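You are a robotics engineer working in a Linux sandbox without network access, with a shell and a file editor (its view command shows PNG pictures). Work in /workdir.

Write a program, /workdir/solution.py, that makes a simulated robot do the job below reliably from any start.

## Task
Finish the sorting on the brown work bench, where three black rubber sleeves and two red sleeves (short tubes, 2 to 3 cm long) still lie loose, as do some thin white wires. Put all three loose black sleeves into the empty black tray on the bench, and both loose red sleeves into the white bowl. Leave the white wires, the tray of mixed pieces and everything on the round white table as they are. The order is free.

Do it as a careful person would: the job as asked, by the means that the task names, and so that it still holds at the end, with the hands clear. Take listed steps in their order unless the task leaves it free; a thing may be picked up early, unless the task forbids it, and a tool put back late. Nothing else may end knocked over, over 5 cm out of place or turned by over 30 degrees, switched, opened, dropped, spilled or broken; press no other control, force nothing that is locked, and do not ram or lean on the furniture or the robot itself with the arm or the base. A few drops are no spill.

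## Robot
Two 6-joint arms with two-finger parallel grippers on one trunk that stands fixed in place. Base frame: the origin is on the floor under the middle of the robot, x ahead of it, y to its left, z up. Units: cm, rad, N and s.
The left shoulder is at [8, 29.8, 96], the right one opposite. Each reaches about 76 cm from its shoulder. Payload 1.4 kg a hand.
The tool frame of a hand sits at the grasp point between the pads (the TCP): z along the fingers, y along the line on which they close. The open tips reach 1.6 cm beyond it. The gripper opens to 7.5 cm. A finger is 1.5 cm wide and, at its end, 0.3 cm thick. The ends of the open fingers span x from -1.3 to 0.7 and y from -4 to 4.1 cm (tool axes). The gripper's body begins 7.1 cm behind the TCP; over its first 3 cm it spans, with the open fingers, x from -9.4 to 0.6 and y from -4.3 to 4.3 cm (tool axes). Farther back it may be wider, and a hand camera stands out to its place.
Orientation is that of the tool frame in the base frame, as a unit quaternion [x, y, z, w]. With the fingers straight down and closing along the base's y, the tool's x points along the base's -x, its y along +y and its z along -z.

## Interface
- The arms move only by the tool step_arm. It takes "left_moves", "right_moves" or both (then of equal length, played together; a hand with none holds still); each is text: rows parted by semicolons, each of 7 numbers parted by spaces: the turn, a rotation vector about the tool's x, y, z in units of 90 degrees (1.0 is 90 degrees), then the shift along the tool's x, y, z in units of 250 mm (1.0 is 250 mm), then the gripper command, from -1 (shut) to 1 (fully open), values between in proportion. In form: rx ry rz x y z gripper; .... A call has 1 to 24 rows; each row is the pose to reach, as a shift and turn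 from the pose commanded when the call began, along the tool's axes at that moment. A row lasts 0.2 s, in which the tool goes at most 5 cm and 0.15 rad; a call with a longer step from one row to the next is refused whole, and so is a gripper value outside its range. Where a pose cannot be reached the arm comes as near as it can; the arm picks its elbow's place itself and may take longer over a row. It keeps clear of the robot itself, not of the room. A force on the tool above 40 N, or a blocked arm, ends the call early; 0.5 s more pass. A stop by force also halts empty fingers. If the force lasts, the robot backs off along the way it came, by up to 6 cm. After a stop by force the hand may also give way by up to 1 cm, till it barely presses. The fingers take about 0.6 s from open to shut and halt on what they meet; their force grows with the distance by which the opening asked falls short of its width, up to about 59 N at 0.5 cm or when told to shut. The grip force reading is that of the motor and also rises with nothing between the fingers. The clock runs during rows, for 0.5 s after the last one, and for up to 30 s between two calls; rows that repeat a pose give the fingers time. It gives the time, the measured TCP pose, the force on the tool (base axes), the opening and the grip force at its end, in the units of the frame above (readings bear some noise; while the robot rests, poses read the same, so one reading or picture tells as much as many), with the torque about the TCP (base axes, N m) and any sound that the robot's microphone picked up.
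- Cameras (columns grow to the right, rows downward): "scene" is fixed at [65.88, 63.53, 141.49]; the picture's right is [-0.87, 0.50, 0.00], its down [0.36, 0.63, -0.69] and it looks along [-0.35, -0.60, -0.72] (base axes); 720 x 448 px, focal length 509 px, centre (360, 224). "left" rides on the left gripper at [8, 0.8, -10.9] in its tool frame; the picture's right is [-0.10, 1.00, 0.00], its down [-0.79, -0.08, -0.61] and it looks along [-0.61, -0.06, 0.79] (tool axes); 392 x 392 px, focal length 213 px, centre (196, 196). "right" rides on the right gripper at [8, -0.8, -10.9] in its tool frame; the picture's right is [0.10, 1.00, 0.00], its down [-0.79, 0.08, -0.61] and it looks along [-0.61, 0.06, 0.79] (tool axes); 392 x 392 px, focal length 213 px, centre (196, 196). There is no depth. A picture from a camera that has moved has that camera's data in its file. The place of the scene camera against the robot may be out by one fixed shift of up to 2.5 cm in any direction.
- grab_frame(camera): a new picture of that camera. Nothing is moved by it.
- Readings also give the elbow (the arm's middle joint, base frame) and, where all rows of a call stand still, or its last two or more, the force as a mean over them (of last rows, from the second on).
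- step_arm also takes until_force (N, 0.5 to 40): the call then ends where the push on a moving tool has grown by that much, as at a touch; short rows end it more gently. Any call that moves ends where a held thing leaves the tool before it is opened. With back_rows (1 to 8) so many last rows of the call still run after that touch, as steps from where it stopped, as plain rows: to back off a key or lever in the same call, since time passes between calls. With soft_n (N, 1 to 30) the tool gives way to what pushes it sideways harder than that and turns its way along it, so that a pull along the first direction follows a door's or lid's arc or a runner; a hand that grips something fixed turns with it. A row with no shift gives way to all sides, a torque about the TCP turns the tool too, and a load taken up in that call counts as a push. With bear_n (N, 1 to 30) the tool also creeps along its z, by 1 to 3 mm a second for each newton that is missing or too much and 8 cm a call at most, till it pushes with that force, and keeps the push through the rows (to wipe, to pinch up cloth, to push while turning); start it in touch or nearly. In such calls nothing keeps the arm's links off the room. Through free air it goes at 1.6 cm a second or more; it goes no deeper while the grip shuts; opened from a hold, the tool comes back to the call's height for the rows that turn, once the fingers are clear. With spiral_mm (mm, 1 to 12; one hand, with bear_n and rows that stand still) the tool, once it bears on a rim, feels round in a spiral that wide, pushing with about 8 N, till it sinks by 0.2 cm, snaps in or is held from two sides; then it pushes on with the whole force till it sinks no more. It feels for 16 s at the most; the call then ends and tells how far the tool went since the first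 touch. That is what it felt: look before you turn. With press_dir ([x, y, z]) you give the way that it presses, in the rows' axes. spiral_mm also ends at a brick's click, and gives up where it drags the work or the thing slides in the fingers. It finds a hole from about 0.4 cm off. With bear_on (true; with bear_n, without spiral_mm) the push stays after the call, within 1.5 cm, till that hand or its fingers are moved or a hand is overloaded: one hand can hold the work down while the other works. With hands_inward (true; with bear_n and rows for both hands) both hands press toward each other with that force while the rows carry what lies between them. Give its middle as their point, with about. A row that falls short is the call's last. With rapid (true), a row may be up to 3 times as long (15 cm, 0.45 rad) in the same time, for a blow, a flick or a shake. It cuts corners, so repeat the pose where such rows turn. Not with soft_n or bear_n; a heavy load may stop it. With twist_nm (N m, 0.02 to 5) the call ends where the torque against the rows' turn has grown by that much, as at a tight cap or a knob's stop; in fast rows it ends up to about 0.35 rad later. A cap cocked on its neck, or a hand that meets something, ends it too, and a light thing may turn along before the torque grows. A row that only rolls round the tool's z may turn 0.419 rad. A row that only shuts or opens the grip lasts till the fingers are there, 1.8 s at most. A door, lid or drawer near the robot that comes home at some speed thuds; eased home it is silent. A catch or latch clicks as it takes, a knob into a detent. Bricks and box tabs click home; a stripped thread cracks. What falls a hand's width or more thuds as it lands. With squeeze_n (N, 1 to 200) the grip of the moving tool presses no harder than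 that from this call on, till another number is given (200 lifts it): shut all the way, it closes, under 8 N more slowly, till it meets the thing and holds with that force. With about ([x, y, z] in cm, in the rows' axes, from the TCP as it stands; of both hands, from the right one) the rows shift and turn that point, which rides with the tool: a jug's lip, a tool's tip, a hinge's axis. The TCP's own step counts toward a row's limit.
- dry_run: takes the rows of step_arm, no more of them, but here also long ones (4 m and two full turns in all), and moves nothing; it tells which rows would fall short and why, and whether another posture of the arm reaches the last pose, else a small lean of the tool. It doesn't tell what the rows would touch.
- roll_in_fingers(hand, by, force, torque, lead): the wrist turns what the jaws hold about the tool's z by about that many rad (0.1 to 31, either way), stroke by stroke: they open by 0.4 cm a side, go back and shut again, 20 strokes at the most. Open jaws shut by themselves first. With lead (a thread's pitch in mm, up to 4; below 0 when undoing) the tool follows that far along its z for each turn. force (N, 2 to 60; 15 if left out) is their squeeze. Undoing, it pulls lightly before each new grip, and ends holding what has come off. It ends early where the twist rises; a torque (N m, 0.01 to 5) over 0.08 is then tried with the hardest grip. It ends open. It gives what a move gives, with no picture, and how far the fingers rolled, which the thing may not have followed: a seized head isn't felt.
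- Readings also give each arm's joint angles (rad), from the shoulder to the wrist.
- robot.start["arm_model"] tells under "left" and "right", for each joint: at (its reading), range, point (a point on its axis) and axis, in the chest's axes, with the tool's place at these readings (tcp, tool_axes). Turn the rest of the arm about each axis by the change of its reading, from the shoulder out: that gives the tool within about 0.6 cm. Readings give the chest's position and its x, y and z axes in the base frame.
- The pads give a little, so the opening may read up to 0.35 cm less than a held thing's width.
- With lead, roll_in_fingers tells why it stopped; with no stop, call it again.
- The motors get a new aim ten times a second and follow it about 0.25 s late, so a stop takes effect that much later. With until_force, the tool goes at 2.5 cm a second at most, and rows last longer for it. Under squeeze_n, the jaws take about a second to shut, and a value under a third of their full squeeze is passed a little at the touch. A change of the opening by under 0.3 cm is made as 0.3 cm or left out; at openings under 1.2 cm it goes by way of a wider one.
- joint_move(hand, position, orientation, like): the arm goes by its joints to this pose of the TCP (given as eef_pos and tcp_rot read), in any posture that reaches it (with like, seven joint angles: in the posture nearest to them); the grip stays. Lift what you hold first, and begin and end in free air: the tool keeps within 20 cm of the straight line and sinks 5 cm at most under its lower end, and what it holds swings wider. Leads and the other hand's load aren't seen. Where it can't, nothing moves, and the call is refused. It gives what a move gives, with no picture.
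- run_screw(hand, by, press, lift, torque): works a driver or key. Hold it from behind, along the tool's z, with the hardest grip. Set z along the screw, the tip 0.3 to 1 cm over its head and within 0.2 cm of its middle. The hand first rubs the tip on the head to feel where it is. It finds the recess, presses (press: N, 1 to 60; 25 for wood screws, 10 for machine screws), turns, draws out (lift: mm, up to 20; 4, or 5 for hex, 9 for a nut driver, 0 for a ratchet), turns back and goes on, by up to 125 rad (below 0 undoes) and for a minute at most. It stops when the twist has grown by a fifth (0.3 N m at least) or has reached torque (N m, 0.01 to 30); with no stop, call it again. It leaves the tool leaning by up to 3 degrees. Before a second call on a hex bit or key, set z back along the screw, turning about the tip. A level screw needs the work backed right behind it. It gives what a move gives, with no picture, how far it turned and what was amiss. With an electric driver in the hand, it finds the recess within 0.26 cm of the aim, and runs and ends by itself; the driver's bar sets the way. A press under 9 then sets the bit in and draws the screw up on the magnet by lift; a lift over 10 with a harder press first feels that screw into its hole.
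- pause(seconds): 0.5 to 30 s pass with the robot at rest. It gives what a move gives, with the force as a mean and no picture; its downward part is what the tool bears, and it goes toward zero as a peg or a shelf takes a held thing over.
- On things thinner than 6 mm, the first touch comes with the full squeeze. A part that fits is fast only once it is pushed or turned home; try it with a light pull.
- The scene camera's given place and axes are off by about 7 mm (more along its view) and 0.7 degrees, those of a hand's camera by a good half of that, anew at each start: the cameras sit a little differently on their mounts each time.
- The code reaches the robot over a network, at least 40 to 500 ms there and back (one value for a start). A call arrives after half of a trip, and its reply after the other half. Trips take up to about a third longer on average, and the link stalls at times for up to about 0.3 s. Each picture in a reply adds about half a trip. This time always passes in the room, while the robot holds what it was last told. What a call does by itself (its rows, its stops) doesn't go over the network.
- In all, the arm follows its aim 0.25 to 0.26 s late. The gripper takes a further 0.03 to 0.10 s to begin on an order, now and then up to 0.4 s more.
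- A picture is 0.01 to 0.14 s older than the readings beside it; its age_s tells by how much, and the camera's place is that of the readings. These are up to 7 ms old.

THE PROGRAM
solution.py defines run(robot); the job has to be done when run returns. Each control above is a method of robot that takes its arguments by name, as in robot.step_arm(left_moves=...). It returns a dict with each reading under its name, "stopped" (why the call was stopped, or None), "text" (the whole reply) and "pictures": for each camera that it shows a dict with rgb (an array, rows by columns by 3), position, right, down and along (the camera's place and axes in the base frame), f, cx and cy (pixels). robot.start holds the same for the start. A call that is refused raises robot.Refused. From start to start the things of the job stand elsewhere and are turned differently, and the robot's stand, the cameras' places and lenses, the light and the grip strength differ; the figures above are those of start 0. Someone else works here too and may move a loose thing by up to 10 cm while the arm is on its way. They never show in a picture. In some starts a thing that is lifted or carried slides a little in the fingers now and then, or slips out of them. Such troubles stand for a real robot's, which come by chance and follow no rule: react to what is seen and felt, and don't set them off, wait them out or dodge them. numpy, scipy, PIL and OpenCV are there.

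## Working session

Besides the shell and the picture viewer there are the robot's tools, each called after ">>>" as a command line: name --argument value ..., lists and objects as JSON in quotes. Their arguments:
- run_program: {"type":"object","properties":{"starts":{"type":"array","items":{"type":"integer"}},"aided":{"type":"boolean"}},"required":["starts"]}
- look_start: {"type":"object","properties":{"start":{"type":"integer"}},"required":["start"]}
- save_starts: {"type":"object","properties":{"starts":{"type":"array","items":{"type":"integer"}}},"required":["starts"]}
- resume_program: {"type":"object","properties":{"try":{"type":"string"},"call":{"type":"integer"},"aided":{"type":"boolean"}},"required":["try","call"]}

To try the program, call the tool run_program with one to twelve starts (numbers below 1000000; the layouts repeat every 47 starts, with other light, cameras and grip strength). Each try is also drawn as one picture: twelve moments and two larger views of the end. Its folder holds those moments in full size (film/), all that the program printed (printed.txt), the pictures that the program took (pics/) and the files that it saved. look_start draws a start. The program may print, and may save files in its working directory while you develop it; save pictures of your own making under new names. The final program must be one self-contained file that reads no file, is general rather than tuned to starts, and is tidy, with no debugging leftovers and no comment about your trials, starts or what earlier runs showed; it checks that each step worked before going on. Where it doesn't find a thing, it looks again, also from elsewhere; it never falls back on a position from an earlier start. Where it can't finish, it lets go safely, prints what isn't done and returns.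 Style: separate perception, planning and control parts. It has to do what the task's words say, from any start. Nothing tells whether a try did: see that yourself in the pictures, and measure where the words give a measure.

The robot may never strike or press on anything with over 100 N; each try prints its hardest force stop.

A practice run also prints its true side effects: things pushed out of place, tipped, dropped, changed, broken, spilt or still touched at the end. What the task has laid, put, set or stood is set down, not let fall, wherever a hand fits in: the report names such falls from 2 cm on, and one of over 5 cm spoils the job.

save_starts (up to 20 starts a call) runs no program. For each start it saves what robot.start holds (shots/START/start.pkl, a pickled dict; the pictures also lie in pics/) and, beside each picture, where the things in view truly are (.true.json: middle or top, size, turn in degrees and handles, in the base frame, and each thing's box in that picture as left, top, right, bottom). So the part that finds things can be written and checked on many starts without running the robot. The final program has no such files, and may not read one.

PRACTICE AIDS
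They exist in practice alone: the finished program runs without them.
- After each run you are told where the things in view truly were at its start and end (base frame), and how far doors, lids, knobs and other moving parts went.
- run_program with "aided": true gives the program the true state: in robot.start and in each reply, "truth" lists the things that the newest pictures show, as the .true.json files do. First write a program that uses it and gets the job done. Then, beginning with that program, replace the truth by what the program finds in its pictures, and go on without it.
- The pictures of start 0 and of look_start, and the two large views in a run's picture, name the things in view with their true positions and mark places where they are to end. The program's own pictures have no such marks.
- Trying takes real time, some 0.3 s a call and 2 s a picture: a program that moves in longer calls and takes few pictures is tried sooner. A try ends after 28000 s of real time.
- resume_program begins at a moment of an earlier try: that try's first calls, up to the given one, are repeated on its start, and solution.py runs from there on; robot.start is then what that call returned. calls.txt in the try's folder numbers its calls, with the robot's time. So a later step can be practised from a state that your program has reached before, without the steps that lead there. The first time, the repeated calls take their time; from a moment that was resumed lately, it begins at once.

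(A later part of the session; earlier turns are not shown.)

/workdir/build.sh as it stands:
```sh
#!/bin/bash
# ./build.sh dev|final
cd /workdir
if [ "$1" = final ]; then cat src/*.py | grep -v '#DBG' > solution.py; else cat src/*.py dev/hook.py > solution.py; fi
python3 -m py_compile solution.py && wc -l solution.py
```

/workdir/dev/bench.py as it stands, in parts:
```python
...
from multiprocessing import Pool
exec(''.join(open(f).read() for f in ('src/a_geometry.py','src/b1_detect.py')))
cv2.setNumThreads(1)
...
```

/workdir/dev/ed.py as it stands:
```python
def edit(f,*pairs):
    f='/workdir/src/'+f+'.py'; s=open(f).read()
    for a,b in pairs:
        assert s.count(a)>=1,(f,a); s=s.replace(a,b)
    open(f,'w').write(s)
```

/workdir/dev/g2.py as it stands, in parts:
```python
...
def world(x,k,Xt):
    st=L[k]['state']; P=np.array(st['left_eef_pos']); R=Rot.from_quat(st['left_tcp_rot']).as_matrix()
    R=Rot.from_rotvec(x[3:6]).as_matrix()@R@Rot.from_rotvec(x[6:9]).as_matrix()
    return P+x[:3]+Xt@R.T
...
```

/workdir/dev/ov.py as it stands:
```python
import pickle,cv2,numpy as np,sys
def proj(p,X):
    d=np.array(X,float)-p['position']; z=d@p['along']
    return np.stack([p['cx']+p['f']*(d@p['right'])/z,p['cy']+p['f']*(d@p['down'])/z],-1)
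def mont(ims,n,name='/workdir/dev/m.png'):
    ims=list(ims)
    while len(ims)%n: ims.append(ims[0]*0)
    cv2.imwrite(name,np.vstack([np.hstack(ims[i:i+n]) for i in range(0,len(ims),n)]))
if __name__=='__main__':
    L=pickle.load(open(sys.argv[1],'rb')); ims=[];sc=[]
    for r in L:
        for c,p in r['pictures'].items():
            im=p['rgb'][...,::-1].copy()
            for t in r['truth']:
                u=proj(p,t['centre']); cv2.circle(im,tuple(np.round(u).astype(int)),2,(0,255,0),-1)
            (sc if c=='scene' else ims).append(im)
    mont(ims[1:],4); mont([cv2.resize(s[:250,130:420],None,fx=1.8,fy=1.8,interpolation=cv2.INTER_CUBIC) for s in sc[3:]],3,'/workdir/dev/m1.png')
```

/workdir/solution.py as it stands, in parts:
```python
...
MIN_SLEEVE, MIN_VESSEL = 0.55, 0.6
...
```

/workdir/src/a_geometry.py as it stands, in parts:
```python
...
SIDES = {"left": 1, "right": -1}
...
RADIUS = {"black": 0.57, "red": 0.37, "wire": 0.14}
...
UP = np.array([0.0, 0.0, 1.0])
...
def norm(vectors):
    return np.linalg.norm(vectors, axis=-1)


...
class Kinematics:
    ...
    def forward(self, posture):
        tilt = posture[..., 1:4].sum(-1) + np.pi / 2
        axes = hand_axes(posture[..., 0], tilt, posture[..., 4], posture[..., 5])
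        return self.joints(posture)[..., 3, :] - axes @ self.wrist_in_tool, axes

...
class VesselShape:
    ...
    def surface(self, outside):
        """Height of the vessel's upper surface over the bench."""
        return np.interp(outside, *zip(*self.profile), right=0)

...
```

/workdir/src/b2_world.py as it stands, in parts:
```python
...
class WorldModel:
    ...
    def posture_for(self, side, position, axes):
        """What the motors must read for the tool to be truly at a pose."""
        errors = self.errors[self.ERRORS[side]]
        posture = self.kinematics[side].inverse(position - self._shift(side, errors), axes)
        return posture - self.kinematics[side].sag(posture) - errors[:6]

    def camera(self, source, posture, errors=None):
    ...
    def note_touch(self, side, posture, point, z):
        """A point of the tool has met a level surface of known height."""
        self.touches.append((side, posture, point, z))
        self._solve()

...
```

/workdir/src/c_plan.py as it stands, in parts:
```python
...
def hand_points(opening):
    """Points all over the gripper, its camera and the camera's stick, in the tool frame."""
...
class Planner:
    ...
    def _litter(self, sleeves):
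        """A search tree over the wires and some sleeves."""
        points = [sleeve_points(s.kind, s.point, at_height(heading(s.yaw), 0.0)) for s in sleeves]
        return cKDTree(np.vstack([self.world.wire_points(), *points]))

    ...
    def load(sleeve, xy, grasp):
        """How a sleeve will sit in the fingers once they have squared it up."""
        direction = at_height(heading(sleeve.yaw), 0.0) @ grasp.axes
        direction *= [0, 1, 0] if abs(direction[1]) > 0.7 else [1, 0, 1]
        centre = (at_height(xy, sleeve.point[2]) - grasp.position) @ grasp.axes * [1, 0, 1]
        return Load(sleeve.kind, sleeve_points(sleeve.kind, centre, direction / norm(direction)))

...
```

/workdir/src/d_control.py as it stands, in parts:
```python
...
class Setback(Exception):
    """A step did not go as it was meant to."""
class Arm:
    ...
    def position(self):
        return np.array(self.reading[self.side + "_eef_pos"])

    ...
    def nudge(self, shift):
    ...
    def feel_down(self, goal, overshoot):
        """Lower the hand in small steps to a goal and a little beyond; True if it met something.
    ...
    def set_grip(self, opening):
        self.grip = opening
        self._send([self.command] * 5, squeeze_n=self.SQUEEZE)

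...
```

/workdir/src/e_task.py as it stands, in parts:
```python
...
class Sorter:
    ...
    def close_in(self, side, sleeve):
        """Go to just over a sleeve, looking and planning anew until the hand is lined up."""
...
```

View /workdir/dev/m.png

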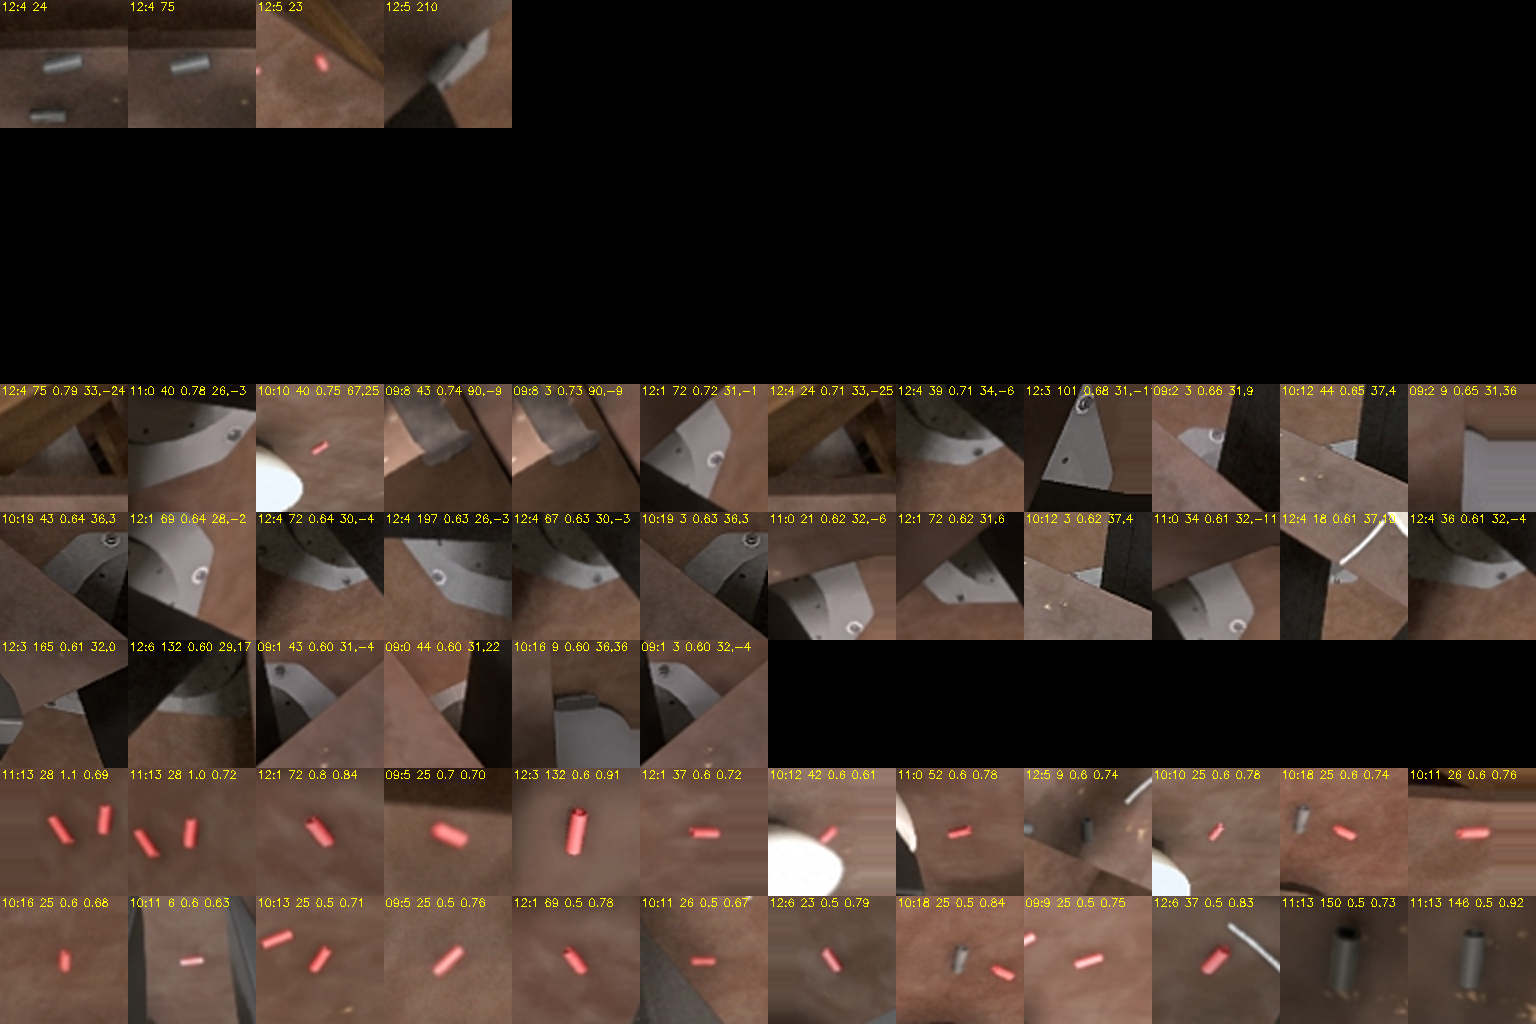

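```bash
cd /workdir && cat > dev/ortho.py <<'E'
import sys,pickle,glob; sys.path.insert(0,'dev')
from ov import mont
exec(''.join(open(f).read() for f in ('src/a_geometry.py','src/b1_detect.py')))
for fn in sorted(glob.glob('dev/bench/0[01][09]*.pkl')):
    B=pickle.load(open(fn,'rb')); w=[t['centre'] for f in B for t in f['truth'] if t['name']=='white wire' and t['yaw']==0][0]
    T={(t['name'],tuple(t['centre'])) for f in B for t in f['truth'] if 'wire' not in t['name']}
    print(fn[14:-4],w[:2],sorted((n[:2],round(c[0]-w[0]+7,1),round(c[1]-w[1],1)) for n,c in T))
B=pickle.load(open('dev/bench/012_start1.pkl','rb'))
ims=[]
for f in B[:16]:
    im=cv2.resize(np.ascontiguousarray(f['rgb'][...,::-1]),(392,392)); cv2.putText(im,str(f['i']),(5,385),0,.7,(0,255,255),2); ims.append(im)
mont(ims,4)
E
python3 dev/ortho.py
```

```text
start0 [39.0, 16.7] [('bl', 4.2, -4.0), ('bl', 4.4, -17.6), ('bl', 12.8, -31.9), ('ce', 26.3, 7.1), ('mi', 39.0, 43.3), ('re', 5.4, 16.3), ('re', 17.1, 22.0), ('sp', 21.5, -13.4)]
start1 [39.0, 18.3] [('bl', 3.5, -8.3), ('bl', 4.6, -38.6), ('bl', 10.7, -29.3), ('ce', 35.5, 5.8), ('mi', 39.0, 31.7), ('re', 9.2, 17.8), ('re', 21.0, 11.5), ('sp', 27.5, -18.4)]
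start2 [42.2, 0.5] [('bl', 0.7, -20.4), ('bl', 5.3, -38.9), ('bl', 8.6, -18.5), ('ce', 27.9, 8.3), ('mi', 35.8, 49.5), ('re', 7.9, 19.6), ('re', 14.5, 9.8), ('sp', 29.2, -19.4)]
start3 [39.0, -11.2] [('bl', 7.2, -19.3), ('bl', 11.5, -10.2), ('bl', 12.2, -14.9), ('ce', 23.7, 1.7), ('re', 11.3, 21.9), ('re', 12.7, 8.9), ('sp', 32.3, -22.9)]
start4 [40.5, 10.5] [('bl', 4.4, -13.1), ('bl', 9.0, -14.5), ('bl', 20.9, -17.8), ('ce', 20.6, 0.1), ('mi', 42.5, 49.5), ('re', 6.2, 7.4), ('re', 12.0, 15.4), ('sp', 35.8, -24.6)]
start5 [39.0, -8.3] [('bl', 0.7, -20.0), ('bl', 3.4, -29.9), ('bl', 7.2, -6.0), ('ce', 29.3, 2.2), ('mi', 39.0, 63.3), ('re', 1.5, 19.3), ('re', 6.7, 12.6), ('sp', 30.8, -21.4)]
start6 [39.0, 16.7] [('bl', 3.2, -21.0), ('bl', 4.9, -29.4), ('bl', 9.8, -14.3), ('ce', 27.8, 5.3), ('mi', 39.0, 43.3), ('re', 7.8, 22.1), ('re', 8.4, 2.8), ('sp', 31.0, -17.2)]
start7 [44.0, 13.2] [('bl', 6.2, 4.4), ('bl', 12.2, -18.0), ('bl', 13.0, -31.6), ('ce', 23.2, 7.1), ('mi', 39.0, 41.8), ('re', 9.5, 15.5), ('re', 23.1, 24.9), ('sp', 34.1, -21.6)]
start8 [39.4, 15.5] [('bl', 1.0, -10.4), ('bl', 2.9, -37.1), ('bl', 18.0, -17.7), ('ce', 32.4, -3.9), ('ki', 7.6, -87.5), ('re', 18.4, 6.6), ('re', 21.3, 12.1), ('sp', 33.3, -25.3), ('sp', 47.6, -61.5)]
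start9 [39.0, -7.7] [('bl', 8.8, -21.7), ('bl', 13.9, 0.0), ('bl', 17.2, -11.0), ('ce', 30.3, 9.3), ('mi', 39.0, 57.7), ('re', 17.5, 12.6), ('re', 19.2, 19.4), ('sp', 34.9, -19.7)]
start10 [48.3, 10.5] [('bl', -0.6, -18.3), ('bl', 3.5, -13.9), ('bl', 12.4, -15.0), ('ce', 31.7, 3.0), ('mi', 34.7, 49.5), ('re', 3.8, -4.3), ('re', 25.7, 14.5), ('sp', 30.5, -17.9)]
start11 [49.0, 10.3] [('bl', 2.4, -11.4), ('bl', 13.0, -17.2), ('bl', 13.7, -31.4), ('ce', 20.0, 15.9), ('mi', 39.0, 39.7), ('re', 2.7, 15.7), ('re', 18.2, -2.3), ('sp', 26.5, -17.4)]
start12 [44.0, 17.4] [('bl', 2.3, -3.3), ('bl', 5.7, -35.0), ('bl', 9.1, -19.0), ('ce', 25.3, 1.4), ('mi', 39.0, 42.6), ('re', 12.7, 11.8), ('re', 20.9, 11.9), ('sp', 34.2, -19.5)]
start13 [54.1, 5.5] [('bl', -5.5, -25.3), ('bl', 3.3, -7.7), ('bl', 12.3, -28.4), ('ce', 23.8, -0.7), ('mi', 23.9, 49.5), ('re', 0.9, 13.0), ('re', 2.4, 18.1), ('sp', 33.2, -21.3)]
start16 [44.0, 6.4] [('bl', 7.8, -6.2), ('bl', 9.1, -14.8), ('bl', 22.0, -27.4), ('ce', 25.5, 1.1), ('re', 1.0, 7.8), ('re', 21.7, 20.4), ('sp', 35.1, -23.0)]
start17 [38.3, 10.5] [('bl', -0.5, -8.8), ('bl', 5.7, -38.3), ('bl', 11.6, -19.4), ('ce', 18.6, 2.7), ('mi', 19.7, 49.5), ('re', 9.2, 15.2), ('re', 19.2, 16.1), ('sp', 37.5, -17.4), ('sp', 43.7, -61.5)]
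start18 [44.0, 14.2] [('bl', 1.8, -26.7), ('bl', 15.9, -31.3), ('bl', 17.9, 2.6), ('ce', 32.4, 4.2), ('mi', 39.0, 45.8), ('re', 10.7, 26.2), ('re', 19.5, 8.1), ('sp', 36.8, -17.7)]
start19 [49.8, 0.5] [('bl', 2.8, -25.1), ('bl', 7.4, -17.1), ('bl', 13.2, -6.3), ('ce', 28.0, 2.9), ('mi', 33.2, 49.5), ('re', -0.6, -2.0), ('re', -0.1, 8.6), ('sp', 29.4, -21.2)]
```

View /workdir/dev/m.png

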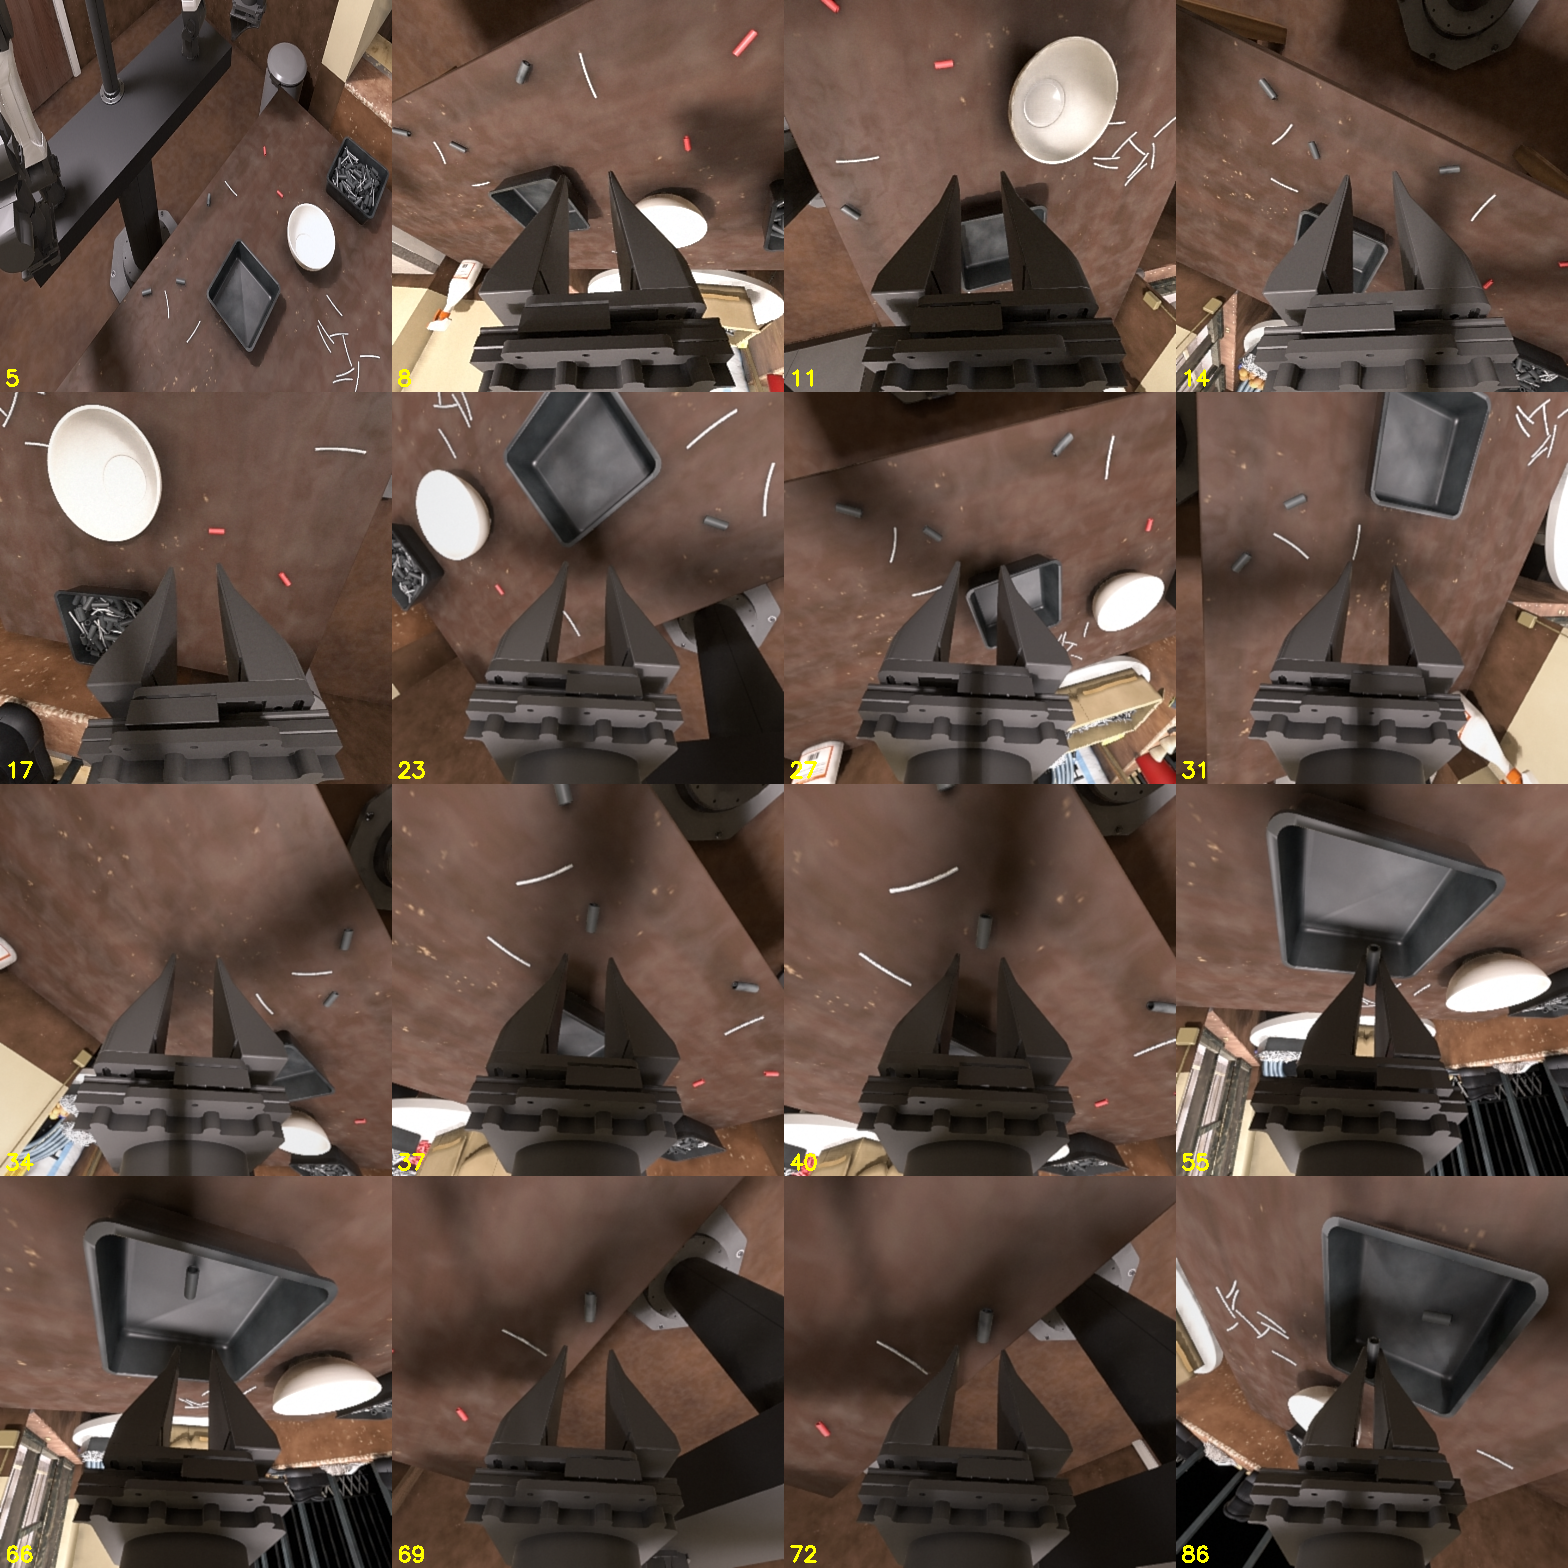

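```bash
cd /workdir && python3 - <<'E'
import sys; sys.path.insert(0,'dev')
from ed import edit
edit('a_geometry',('distance_transform_edt, ',''))
edit('b1_detect',('MIN_SLEEVE, MIN_VESSEL = 0.6, 0.6','MIN_SLEEVE = {"black": 0.6, "red": 0.52}\nMIN_VESSEL = 0.6'),('quality > MIN_SLEEVE','quality > MIN_SLEEVE[kind]'))
edit('b2_world',
('''    seen: int = 0
    missed: int = 0
    tries: int = 0
    present: bool = True
''','''    vantages: list = field(default_factory=list)
    missed: int = 0
    present: bool = True

    @property
    def seen(self):
        """From how many places it was seen; only what lies on the bench fits two of them."""
        return len(self.vantages)
'''),
('''            thing.seen = max(thing.seen + (source in SIDES), 1)
''','''            if all(norm(camera.position - vantage) > 8 for vantage in thing.vantages):
                thing.vantages.append(camera.position)
'''))
edit('c_plan',
('range(32, 70, 7), range(-6, 37, 7)','range(32, 61, 7), range(-6, 37, 7)'),
('''        self.hand = hand_points(3.0)
''','''        self.hand = hand_points(3.0)
        self.failed_grasps = []
'''),
('''        litter = self._litter([s for''','''        for failed in self.failed_grasps:
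            if norm(failed.position[:2] - xy) < 2:
                costs += 1 + 1.5 * np.exp(-2 * ((axes - failed.axes) ** 2).sum((1, 2)))
        litter = self._litter([s for'''),
)
edit('d_control',
('''        self.reading = self.robot.step_arm(**{self.side + "_moves": text}, **options)
''','''        try:
            self.reading = self.robot.step_arm(**{self.side + "_moves": text}, **options)
        except self.robot.Refused as refusal:
            raise Setback(refusal) from refusal
'''),
('''        """Lower the hand in small steps to a goal and a little beyond; True if it met something.

        The force reading is too coarse for this: a touch shows as the hand no longer following.
        """
        aim, stalled = self.kinematics.forward(goal)[0], 0.0
        while self.position[2] > aim[2] - overshoot:
            before = self.position
''','''        """Lower the hand to a goal and a little beyond; returns the posture of a touch, if any.

        The force reading is too coarse for this: a touch shows as the hand no longer following.
        """
        aim, stalled = self.kinematics.forward(goal)[0], 0.0
        while self.position[2] > aim[2] - overshoot:
            before = self.position
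            if not stalled:
                touch = self.posture
'''),
('''                self.nudge(max(stalled - 0.6, 0.4) * UP)
                return True
        return False
''','''                self._ease_off(self.kinematics.forward(touch)[0][2], stalled)
                return touch
        return None

    def _ease_off(self, level, pressed):
        """Take the pressure off the fingertips, so that they slide freely over the surface."""
        for step in [pressed] + [0.15] * 12:
            self.nudge(step * UP)
            print('      ease', round(self.position[2] - level, 2), self.reading[self.side + '_contact_force']) #DBG
            if self.position[2] > level - 0.015:
                return
'''),
('''    @property
    def holding(self):''','''    def pinch(self, width):
        """Shut on a thing; fingers that catch on the bench or its edge try again a bit higher."""
        opening = self.grip
        for _ in range(4):
            self.set_grip(0)
            print('   pinch', self.opening, self.reading[self.side + '_finger_force']) #DBG
            if self.opening < width + 0.25:
                return
            self.set_grip(opening)
            self._ease_off(self.position[2] + 0.1, 0.15)
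        raise Setback("the fingers are blocked")

    @property
    def holding(self):'''),
)
edit('e_task',
('''                    options.append((cost + 3 * sleeve.tries + 6 / sleeve.seen, side, sleeve, costs[side] > relay))
''','''                    options.append((cost + 3 / sleeve.seen, side, sleeve, costs[side] > relay))
'''),
('''                sleeve.present = False
                raise Setback("the sleeve is not where it was")
''','''                sleeve.present = False
                self.planner.failed_grasps.append(grasp)
                raise Setback("the sleeve is not where it was")
'''),
('''        sleeve.tries += 1
        sleeve, xy, grasp = self.close_in(side, sleeve)
''','''        sleeve, xy, grasp = self.close_in(side, sleeve)
        self.planner.failed_grasps.append(grasp)
'''),
('touched = arm.feel_down(world.posture_for(side, grasp.position','touch = arm.feel_down(world.posture_for(side, grasp.position'),
("side, touched, 'tip","side, touch is not None, 'tip"),
('''        if touched:
            world.note_touch(side, arm.posture, tip, sleeve.ground)
''','''        if touch is not None:
            world.note_touch(side, touch, tip, sleeve.ground)
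'''),
('''        arm.set_grip(0)
''','''        arm.pinch(self.load.width)
'''),
("'down', touched,","'down', touched is not None,"),
)
edit('c_plan',('''    kind: str
    points: np.ndarray
''','''    kind: str
    points: np.ndarray

    @property
    def width(self):
        return max(np.ptp(self.points[:, 1]), 2 * RADIUS[self.kind])
'''),('max(np.ptp(load.points[:, 1]), 2 * radius) + 1.1','load.width + 1.1'),('failed_grasps','tried'),('for failed in','for earlier in'),('failed.','earlier.'))
edit('e_task',('failed_grasps','tried'))
E
./build.sh dev
```

```text
1449 solution.py
```

>>> run_program --starts '[5,7,8,9,10,11,12,14,15,16]' --aided true

```text
start 5: the program ran to its end; ended at 378 s after 238 calls; force stops 1, the hardest at 40 N; side effects: none; picture: runs/013_start5/film.png
truly, at the start (base frame, cm): black sleeve middle [39.2, -14.3, 72.6], turned -33.0 degrees; spare tray middle [62.8, -29.7, 74.7], turned 89.0 degrees; black sleeve middle [32.7, -28.3, 72.6], turned 102.0 degrees; black sleeve middle [35.4, -38.2, 72.6], turned -135.0 degrees; red sleeve middle [33.5, 11.0, 72.4], turned 76.0 degrees; cereal bowl middle [61.3, -6.1, 75.4], turned -115.0 degrees; red sleeve middle [38.7, 4.3, 72.4], turned 143.0 degrees; white wire middle [39.0, -8.3, 72.1], turned 0.0 degrees; white wire middle [43.0, -43.8, 72.1], turned -30.0 degrees
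truly, at the end (base frame, cm): black sleeve middle [60.6, -26.5, 73.0], turned -38.0 degrees; spare tray middle [62.8, -29.7, 74.7], turned 89.0 degrees; black sleeve middle [62.3, -29.9, 73.0], turned 101.0 degrees; black sleeve middle [60.7, -32.4, 73.0], turned -113.0 degrees; red sleeve middle [62.7, -5.7, 73.2], turned 63.0 degrees; cereal bowl middle [61.3, -6.1, 75.4], turned -115.0 degrees; red sleeve middle [60.9, -6.0, 73.2], turned 70.0 degrees; white wire middle [43.0, -43.8, 72.1], turned -30.0 degrees; white wire middle [53.0, -41.8, 72.1], turned -90.0 degrees; white wire middle [39.0, -8.3, 72.1], turned 0.0 degrees

start 7: the program ran to its end; ended at 344 s after 209 calls; force stops 0; side effects: none; picture: runs/013_start7/film.png
truly, at the start (base frame, cm): black sleeve middle [43.2, 17.6, 72.6], turned 124.0 degrees; spare tray middle [71.1, -8.4, 74.7], turned -35.0 degrees; black sleeve middle [49.2, -4.8, 72.6], turned -118.0 degrees; black sleeve middle [50.0, -18.4, 72.6], turned -88.0 degrees; red sleeve middle [46.5, 28.7, 72.4], turned -89.0 degrees; cereal bowl middle [60.2, 20.3, 75.4], turned 126.0 degrees; red sleeve middle [60.1, 38.1, 72.4], turned -100.0 degrees; white wire middle [44.0, 13.2, 72.1], turned 0.0 degrees; white wire middle [48.0, -22.3, 72.1], turned -30.0 degrees; white wire middle [58.0, -20.3, 72.1], turned -90.0 degrees
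truly, at the end (base frame, cm): black sleeve middle [68.8, -7.9, 73.0], turned 144.0 degrees; spare tray middle [71.0, -8.2, 74.7], turned -35.0 degrees; black sleeve middle [71.5, -5.9, 73.0], turned 180.0 degrees; black sleeve middle [71.0, -9.9, 73.0], turned -123.0 degrees; red sleeve middle [59.9, 20.2, 73.2], turned -149.0 degrees; cereal bowl middle [60.2, 20.3, 75.4], turned 126.0 degrees; red sleeve middle [61.0, 18.6, 73.2], turned -95.0 degrees; white wire middle [48.0, -22.3, 72.1], turned -30.0 degrees; white wire middle [44.0, 13.2, 72.1], turned 0.0 degrees

start 8: the program ran to its end; ended at 340 s after 211 calls; force stops 0; side effects: none; picture: runs/013_start8/film.png
truly, at the start (base frame, cm): black sleeve middle [33.4, 5.1, 72.6], turned -173.0 degrees; spare tray middle [65.7, -9.8, 74.7], turned -109.0 degrees; black sleeve middle [50.4, -2.2, 72.6], turned 164.0 degrees; black sleeve middle [35.3, -21.6, 72.6], turned -102.0 degrees; red sleeve middle [53.7, 27.6, 72.4], turned -20.0 degrees; cereal bowl middle [64.8, 11.6, 75.4], turned -109.0 degrees; red sleeve middle [50.8, 22.1, 72.4], turned -38.0 degrees; white wire middle [39.4, 15.5, 72.1], turned 0.0 degrees; white wire middle [43.4, -20.0, 72.1], turned -30.0 degrees
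truly, at the end (base frame, cm): black sleeve middle [67.2, -5.2, 73.0], turned 128.0 degrees; spare tray middle [65.7, -9.9, 74.7], turned -109.0 degrees; black sleeve middle [66.3, -9.9, 73.0], turned 157.0 degrees; black sleeve middle [62.9, -8.2, 73.0], turned -26.0 degrees; red sleeve middle [73.7, 12.1, 73.2], turned -42.0 degrees; cereal bowl middle [71.9, 11.2, 75.4], turned -109.0 degrees; red sleeve middle [73.5, 10.7, 73.2], turned -15.0 degrees; white wire middle [39.4, 15.5, 72.1], turned 0.0 degrees; white wire middle [43.4, -20.0, 72.1], turned -30.0 degrees; kitchen scale middle [40.0, -72.0, 80.9], turned -90.0 degrees; white wire middle [53.4, -18.0, 72.1], turned -90.0 degrees

start 9: the program ran to its end; ended at 406 s after 206 calls; force stops 0; side effects: none; picture: runs/013_start9/film.png
truly, at the start (base frame, cm): black sleeve middle [45.9, -7.7, 72.6], turned 1.0 degrees; spare tray middle [66.9, -27.4, 74.7], turned -144.0 degrees; black sleeve middle [49.2, -18.7, 72.6], turned -9.0 degrees; black sleeve middle [40.8, -29.4, 72.6], turned -141.0 degrees; red sleeve middle [51.2, 11.7, 72.4], turned 116.0 degrees; cereal bowl middle [62.3, 1.6, 75.4], turned -87.0 degrees; red sleeve middle [49.5, 4.9, 72.4], turned 130.0 degrees; white wire middle [39.0, -7.7, 72.1], turned 0.0 degrees; white wire middle [43.0, -43.2, 72.1], turned -30.0 degrees
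truly, at the end (base frame, cm): black sleeve middle [65.6, -29.6, 73.0], turned 16.0 degrees; spare tray middle [66.9, -27.4, 74.7], turned -144.0 degrees; black sleeve middle [64.9, -25.7, 73.0], turned -12.0 degrees; black sleeve middle [69.3, -28.2, 73.0], turned -101.0 degrees; red sleeve middle [61.5, -3.9, 73.2], turned 132.0 degrees; cereal bowl middle [59.5, -3.0, 75.4], turned -88.0 degrees; red sleeve middle [59.2, -3.2, 73.2], turned 29.0 degrees; white wire middle [43.0, -43.2, 72.1], turned -30.0 degrees; white wire middle [53.0, -41.2, 72.1], turned -90.0 degrees; white wire middle [39.0, -7.7, 72.1], turned 0.0 degrees

start 10: the program ran to its end; ended at 350 s after 211 calls; force stops 0; side effects: none; picture: runs/013_start10/film.png
truly, at the start (base frame, cm): black sleeve middle [44.8, -3.4, 72.6], turned 21.0 degrees; spare tray middle [71.8, -7.4, 74.7], turned 119.0 degrees; black sleeve middle [53.7, -4.5, 72.6], turned -70.0 degrees; black sleeve middle [40.7, -7.8, 72.6], turned 139.0 degrees; red sleeve middle [45.1, 6.2, 72.4], turned 121.0 degrees; cereal bowl middle [73.0, 13.5, 75.4], turned 86.0 degrees; white wire middle [48.3, 10.5, 72.1], turned 0.0 degrees; white wire middle [52.3, -25.0, 72.1], turned -30.0 degrees; white wire middle [62.3, -23.0, 72.1], turned -90.0 degrees
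truly, at the end (base frame, cm): black sleeve middle [72.5, -8.4, 73.0], turned 40.0 degrees; spare tray middle [71.8, -7.4, 74.7], turned 119.0 degrees; black sleeve middle [69.2, -4.5, 73.0], turned -149.0 degrees; black sleeve middle [71.5, -5.2, 73.0], turned -158.0 degrees; red sleeve middle [75.1, 13.3, 73.2], turned 161.0 degrees; cereal bowl middle [73.0, 13.5, 75.4], turned 87.0 degrees; red sleeve middle [72.9, 12.6, 73.2], turned -20.0 degrees; white wire middle [52.3, -25.0, 72.1], turned -30.0 degrees; white wire middle [48.3, 10.5, 72.1], turned 0.0 degrees

start 11: the program ran to its end; ended at 414 s after 245 calls; force stops 1, the hardest at 40 N; side effects: none; picture: runs/013_start11/film.png
truly, at the start (base frame, cm): black sleeve middle [55.0, -6.9, 72.6], turned -160.0 degrees; spare tray middle [68.5, -7.1, 74.7], turned -166.0 degrees; black sleeve middle [44.4, -1.1, 72.6], turned -13.0 degrees; black sleeve middle [55.7, -21.1, 72.6], turned 167.0 degrees; red sleeve middle [60.2, 8.0, 72.4], turned 94.0 degrees; cereal bowl middle [62.0, 26.2, 75.4], turned -74.0 degrees; red sleeve middle [44.7, 26.0, 72.4], turned -84.0 degrees; white wire middle [49.0, 10.3, 72.1], turned 0.0 degrees; white wire middle [53.0, -25.2, 72.1], turned -30.0 degrees; white wire middle [63.0, -23.2, 72.1], turned -90.0 degrees
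truly, at the end (base frame, cm): black sleeve middle [68.0, -3.8, 73.0], turned -172.0 degrees; spare tray middle [68.5, -7.1, 74.7], turned -166.0 degrees; black sleeve middle [69.7, -10.1, 73.0], turned 18.0 degrees; black sleeve middle [69.1, -6.5, 73.0], turned -159.0 degrees; red sleeve middle [62.4, 28.0, 73.2], turned 81.0 degrees; cereal bowl middle [62.0, 26.1, 75.4], turned -74.0 degrees; red sleeve middle [61.8, 26.2, 73.2], turned -43.0 degrees; white wire middle [53.0, -25.2, 72.1], turned -30.0 degrees

start 12: the program ran to its end; ended at 420 s after 208 calls; force stops 0; side effects: none; picture: runs/013_start12/film.png
truly, at the start (base frame, cm): black sleeve middle [39.3, 14.1, 72.6], turned -165.0 degrees; spare tray middle [71.2, -2.1, 74.7], turned 70.0 degrees; black sleeve middle [46.1, -1.6, 72.6], turned 73.0 degrees; black sleeve middle [42.7, -17.6, 72.6], turned -69.0 degrees; red sleeve middle [49.7, 29.2, 72.4], turned 140.0 degrees; cereal bowl middle [62.3, 18.8, 75.4], turned -7.0 degrees; red sleeve middle [57.9, 29.3, 72.4], turned -174.0 degrees; white wire middle [44.0, 17.4, 72.1], turned 0.0 degrees; white wire middle [48.0, -18.1, 72.1], turned -30.0 degrees; white wire middle [58.0, -16.1, 72.1], turned -90.0 degrees
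truly, at the end (base frame, cm): black sleeve middle [70.8, 0.7, 73.0], turned 164.0 degrees; spare tray middle [71.2, -2.1, 74.7], turned 70.0 degrees; black sleeve middle [73.2, -5.5, 73.0], turned 71.0 degrees; black sleeve middle [69.8, -1.6, 73.0], turned -141.0 degrees; red sleeve middle [62.1, 19.0, 73.2], turned 129.0 degrees; cereal bowl middle [62.3, 18.8, 75.4], turned -7.0 degrees; red sleeve middle [61.6, 17.1, 73.2], turned -129.0 degrees; white wire middle [44.0, 17.4, 72.1], turned 0.0 degrees; white wire middle [48.0, -18.1, 72.1], turned -30.0 degrees

start 14: the program ran to its end; ended at 343 s after 208 calls; force stops 0; side effects: none; picture: runs/013_start14/film.png
truly, at the start (base frame, cm): black sleeve middle [40.0, 8.2, 72.6], turned 177.0 degrees; spare tray middle [69.4, -12.7, 74.7], turned -27.0 degrees; black sleeve middle [46.7, 0.1, 72.6], turned 173.0 degrees; black sleeve middle [47.8, -10.0, 72.6], turned 66.0 degrees; red sleeve middle [49.8, 36.9, 72.4], turned -42.0 degrees; cereal bowl middle [71.6, 17.3, 75.4], turned -62.0 degrees; red sleeve middle [59.5, 31.4, 72.4], turned -118.0 degrees
truly, at the end (base frame, cm): black sleeve middle [71.0, -15.6, 73.0], turned -125.0 degrees; spare tray middle [69.3, -12.5, 74.7], turned -27.0 degrees; black sleeve middle [67.5, -10.5, 73.0], turned 153.0 degrees; black sleeve middle [67.3, -12.8, 73.0], turned 65.0 degrees; red sleeve middle [73.8, 16.7, 73.2], turned -12.0 degrees; cereal bowl middle [71.6, 17.3, 75.4], turned -62.0 degrees; red sleeve middle [71.4, 17.0, 73.2], turned 169.0 degrees; white wire middle [48.0, -21.1, 72.1], turned -30.0 degrees

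start 15: the program ran to its end; ended at 323 s after 206 calls; force stops 0; side effects: none; picture: runs/013_start15/film.png
truly, at the start (base frame, cm): black sleeve middle [35.3, -12.1, 72.6], turned 16.0 degrees; spare tray middle [65.9, -20.4, 74.7], turned 129.0 degrees; black sleeve middle [49.2, -10.9, 72.6], turned 164.0 degrees; black sleeve middle [33.8, -19.2, 72.6], turned 29.0 degrees; red sleeve middle [46.0, -1.2, 72.4], turned -155.0 degrees; cereal bowl middle [61.3, 3.7, 75.4], turned -136.0 degrees; red sleeve middle [44.7, 31.0, 72.4], turned -140.0 degrees; white wire middle [39.0, 1.7, 72.1], turned 0.0 degrees; white wire middle [43.0, -33.8, 72.1], turned -30.0 degrees; white wire middle [53.0, -31.8, 72.1], turned -90.0 degrees
truly, at the end (base frame, cm): black sleeve middle [67.0, -23.2, 73.0], turned 25.0 degrees; spare tray middle [65.9, -20.4, 74.7], turned 129.0 degrees; black sleeve middle [65.8, -17.0, 73.0], turned 124.0 degrees; black sleeve middle [64.0, -20.0, 73.0], turned 9.0 degrees; red sleeve middle [62.0, 3.8, 73.2], turned -147.0 degrees; cereal bowl middle [61.3, 3.7, 75.4], turned -136.0 degrees; red sleeve middle [60.3, 2.4, 73.2], turned 166.0 degrees; white wire middle [43.0, -33.8, 72.1], turned -30.0 degrees; white wire middle [53.0, -31.8, 72.1], turned -90.0 degrees

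start 16: the program ran to its end; ended at 332 s after 204 calls; force stops 0; side effects: none; picture: runs/013_start16/film.png
truly, at the start (base frame, cm): black sleeve middle [44.8, 0.2, 72.6], turned 69.0 degrees; spare tray middle [72.1, -16.6, 74.7], turned -1.0 degrees; black sleeve middle [46.1, -8.4, 72.6], turned -47.0 degrees; black sleeve middle [59.0, -21.0, 72.6], turned -169.0 degrees; red sleeve middle [38.0, 14.2, 72.4], turned 159.0 degrees; cereal bowl middle [62.5, 7.5, 75.4], turned 10.0 degrees; red sleeve middle [58.7, 26.8, 72.4], turned 28.0 degrees; white wire middle [44.0, 6.4, 72.1], turned 0.0 degrees
truly, at the end (base frame, cm): black sleeve middle [71.7, -15.8, 73.0], turned 15.0 degrees; spare tray middle [72.1, -16.6, 74.7], turned -1.0 degrees; black sleeve middle [71.1, -13.0, 73.0], turned -4.0 degrees; black sleeve middle [73.8, -18.2, 73.0], turned -154.0 degrees; red sleeve middle [62.6, 7.3, 73.2], turned 158.0 degrees; cereal bowl middle [62.5, 7.5, 75.4], turned 10.0 degrees; red sleeve middle [62.0, 5.6, 73.2], turned 42.0 degrees; white wire middle [44.0, 6.4, 72.1], turned 0.0 degrees
```

```bash
cd /workdir && grep -n "Setb\|Trace\|REFUSED" runs/013_*/out.txt | cut -c1-300; for s in 5 11; do echo == $s; grep -v option runs/013_start$s/out.txt | grep -B16 -A12 "Setb" | cut -c1-220; done
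```

```text
runs/013_start11/out.txt:34:Setback with a black sleeve: stopped in row 1 (right hand): the force on the tool passed its limit at 40 N (the readings are from after the stop); the commanded pose is now the measured one
runs/013_start5/out.txt:76:Setback with a black sleeve: stopped in row 2 (right hand): the force on the tool passed its limit at 40 N (the readings are from after the stop); the commanded pose is now the measured one
== 5
   grasp right [ 32.78 -28.32] cost 0.1 z [ 0.  0. -1.] y [0.98 0.2  0.  ] 2.9 ERR [ 0.08 -0.02] yaw -0
      feel [0.15 0.02 1.22] 0.31 [-1.0, 0.1, 2.0]
      feel [0.02 0.   0.7 ] 0.28 [-0.1, 0.9, 1.0]
      feel [ 0.01 -0.01  0.4 ] 0.33 [-0.4, 1.0, 1.9]
      feel [0.02 0.02 0.06] 0.34 [-0.7, 0.0, 4.2]
      feel [0.02 0.   0.03] 0.66 [-2.2, 0.6, 7.3]
      feel [ 0.02  0.01 -0.01] 0.97 [-2.9, -0.2, 11.3]
      feel [ 0.02  0.03 -0.04] 1.29 [-4.0, -0.3, 14.7]
      ease -0.03 [-2.3, 0.6, 4.5]
      ease 0.01 [0.3, -0.1, 2.2]
   touch right True tip height 0.06 off [0.04 0.04] r 27
   pinch 1.39 14.8
      ease -0.09 [-0.2, 0.0, 2.8]
      ease -0.08 [1.0, -1.9, 0.8]
      ease -0.07 [1.2, -1.2, 0.1]
      ease 0.02 [1.5, -0.6, -2.6]
Setback with a black sleeve: stopped in row 2 (right hand): the force on the tool passed its limit at 40 N (the readings are from after the stop); the commanded pose is now the measured one
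  [93 t163] look right wi[ 52.8 -41.4]
      feel [ 0.08 -0.01  1.37] 0.66 [-1.1, -2.2, 2.6]
      feel [0.11 0.07 0.77] 0.61 [-0.4, 0.1, 2.1]
      feel [0.09 0.06 0.61] 0.8 [-0.7, -0.3, 2.9]
      feel [0.1  0.06 0.59] 1.13 [0.3, -0.7, 4.3]
      feel [0.14 0.02 0.56] 1.45 [-2.0, -0.3, 6.2]
      feel [0.15 0.05 0.54] 1.78 [-1.5, -1.7, 7.6]
      ease 0.01 [1.3, 0.1, 1.9]
   [102 t176] down True [0.15 0.11 0.61] TRUE at [40.0, -1.5, 72.7] in tool [ 0.25 -0.01  1.64]
   [103 t178] open TRUE at [39.4, -1.9, 72.5] in tool [ 0.18 -0.57  1.59]
  [107 t184] look right bl[ 35.5 -38.1] re[38.6  4.3] re[33.3 10.8] wi[39.  -8.3] wi[ 52.9 -41.6] bl[39.3 -1.8]* wi[ 43.  -43.6]*
  [108 t184] look scene wi[39.  -8.3] re[38.7  4.3] re[33.5 11. ] bl[ 35.4 -38. ] bl[39.3 -1.8] wi[ 43.  -43.6] tr[ 62.8 -29.6] bo[61.2 -6.1]
== 11
  [36 t80] look right tr[68.3 -6.6] re[60.2  8.2] bl[55.1 -6.9] wi[48.9 10.3] bl[44.4 -1.2] re[44.4 25.9] bo[61.9 26.7]
[36 t80] PICK black [44.4  -1.16] right False
   grasp right [44.4  -1.16] cost 0.2 z [ 0.  0. -1.] y [0.21 0.98 0.  ] 2.9 ERR [ 0.   -0.06] yaw 1
  [39 t92] look right bl[ 55.8 -21.1] bl[44.4 -1.2] wi[48.9 10.3] wi[ 53.2 -25.3]*
   grasp right [44.42 -1.21] cost 0.1 z [ 0.  0. -1.] y [0.21 0.98 0.  ] 2.9 ERR [ 0.02 -0.11] yaw 1
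  [42 t96] look right wi[48.9 10.3] bl[44.4 -1.2] bl[ 55.8 -21.1]
   grasp right [44.37 -1.15] cost 0.0 z [ 0.  0. -1.] y [0.2  0.98 0.  ] 2.9 ERR [-0.03 -0.05] yaw 1
      feel [0.06 0.25 1.46] 0.56 [5.6, 2.7, 0.6]
      feel [0.15 0.17 1.09] 0.77 [1.3, 1.2, 1.8]
      feel [-0.11  0.04  0.45] 0.57 [-0.1, -0.2, 1.5]
      feel [-0.07 -0.03  0.26] 0.73 [-5.6, -2.6, 1.6]
      feel [-0.07  0.    0.24] 1.06 [-3.5, -3.2, 2.8]
      feel [-0.07  0.    0.22] 1.39 [-5.0, -2.7, 3.8]
      feel [-0.06 -0.02  0.21] 1.73 [-6.0, -2.8, 5.1]
      ease 0.0 [-5.1, -2.9, 2.5]
   touch right True tip height 0.25 off [-0.06  0.01] r 48
Setback with a black sleeve: stopped in row 1 (right hand): the force on the tool passed its limit at 40 N (the readings are from after the stop); the commanded pose is now the measured one
  [57 t116] look right wi[ 53.1 -25. ]* bl[ 55.7 -20.9] re[60.   8.3] wi[48.7 10.5] wi[ 62.9 -22.8]*
      feel [0.11 0.03 1.52] 0.82 [0.2, -0.8, 1.4]
      feel [ 0.12 -0.02  0.82] 0.73 [-4.9, -2.5, 2.1]
      feel [0.12 0.07 0.61] 0.87 [0.4, 0.3, 0.8]
      feel [ 0.01 -0.01  0.26] 0.87 [0.7, -0.3, 1.5]
      feel [-0.01  0.01  0.11] 1.07 [2.2, 0.6, 1.9]
      feel [ 0.02 -0.01  0.07] 1.38 [-5.6, -3.9, 2.8]
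      feel [-0.    0.05  0.05] 1.71 [-4.6, -3.1, 4.6]
      feel [0.02 0.06 0.04] 2.05 [-3.7, -4.0, 5.1]
      ease -0.02 [-4.5, -2.8, 2.1]
      ease 0.01 [5.4, 1.9, 0.9]
   [69 t132] down True [0.   0.09 0.14] TRUE at [47.4, 3.9, 72.9] in tool [-0.27 -0.17  1.07]
```

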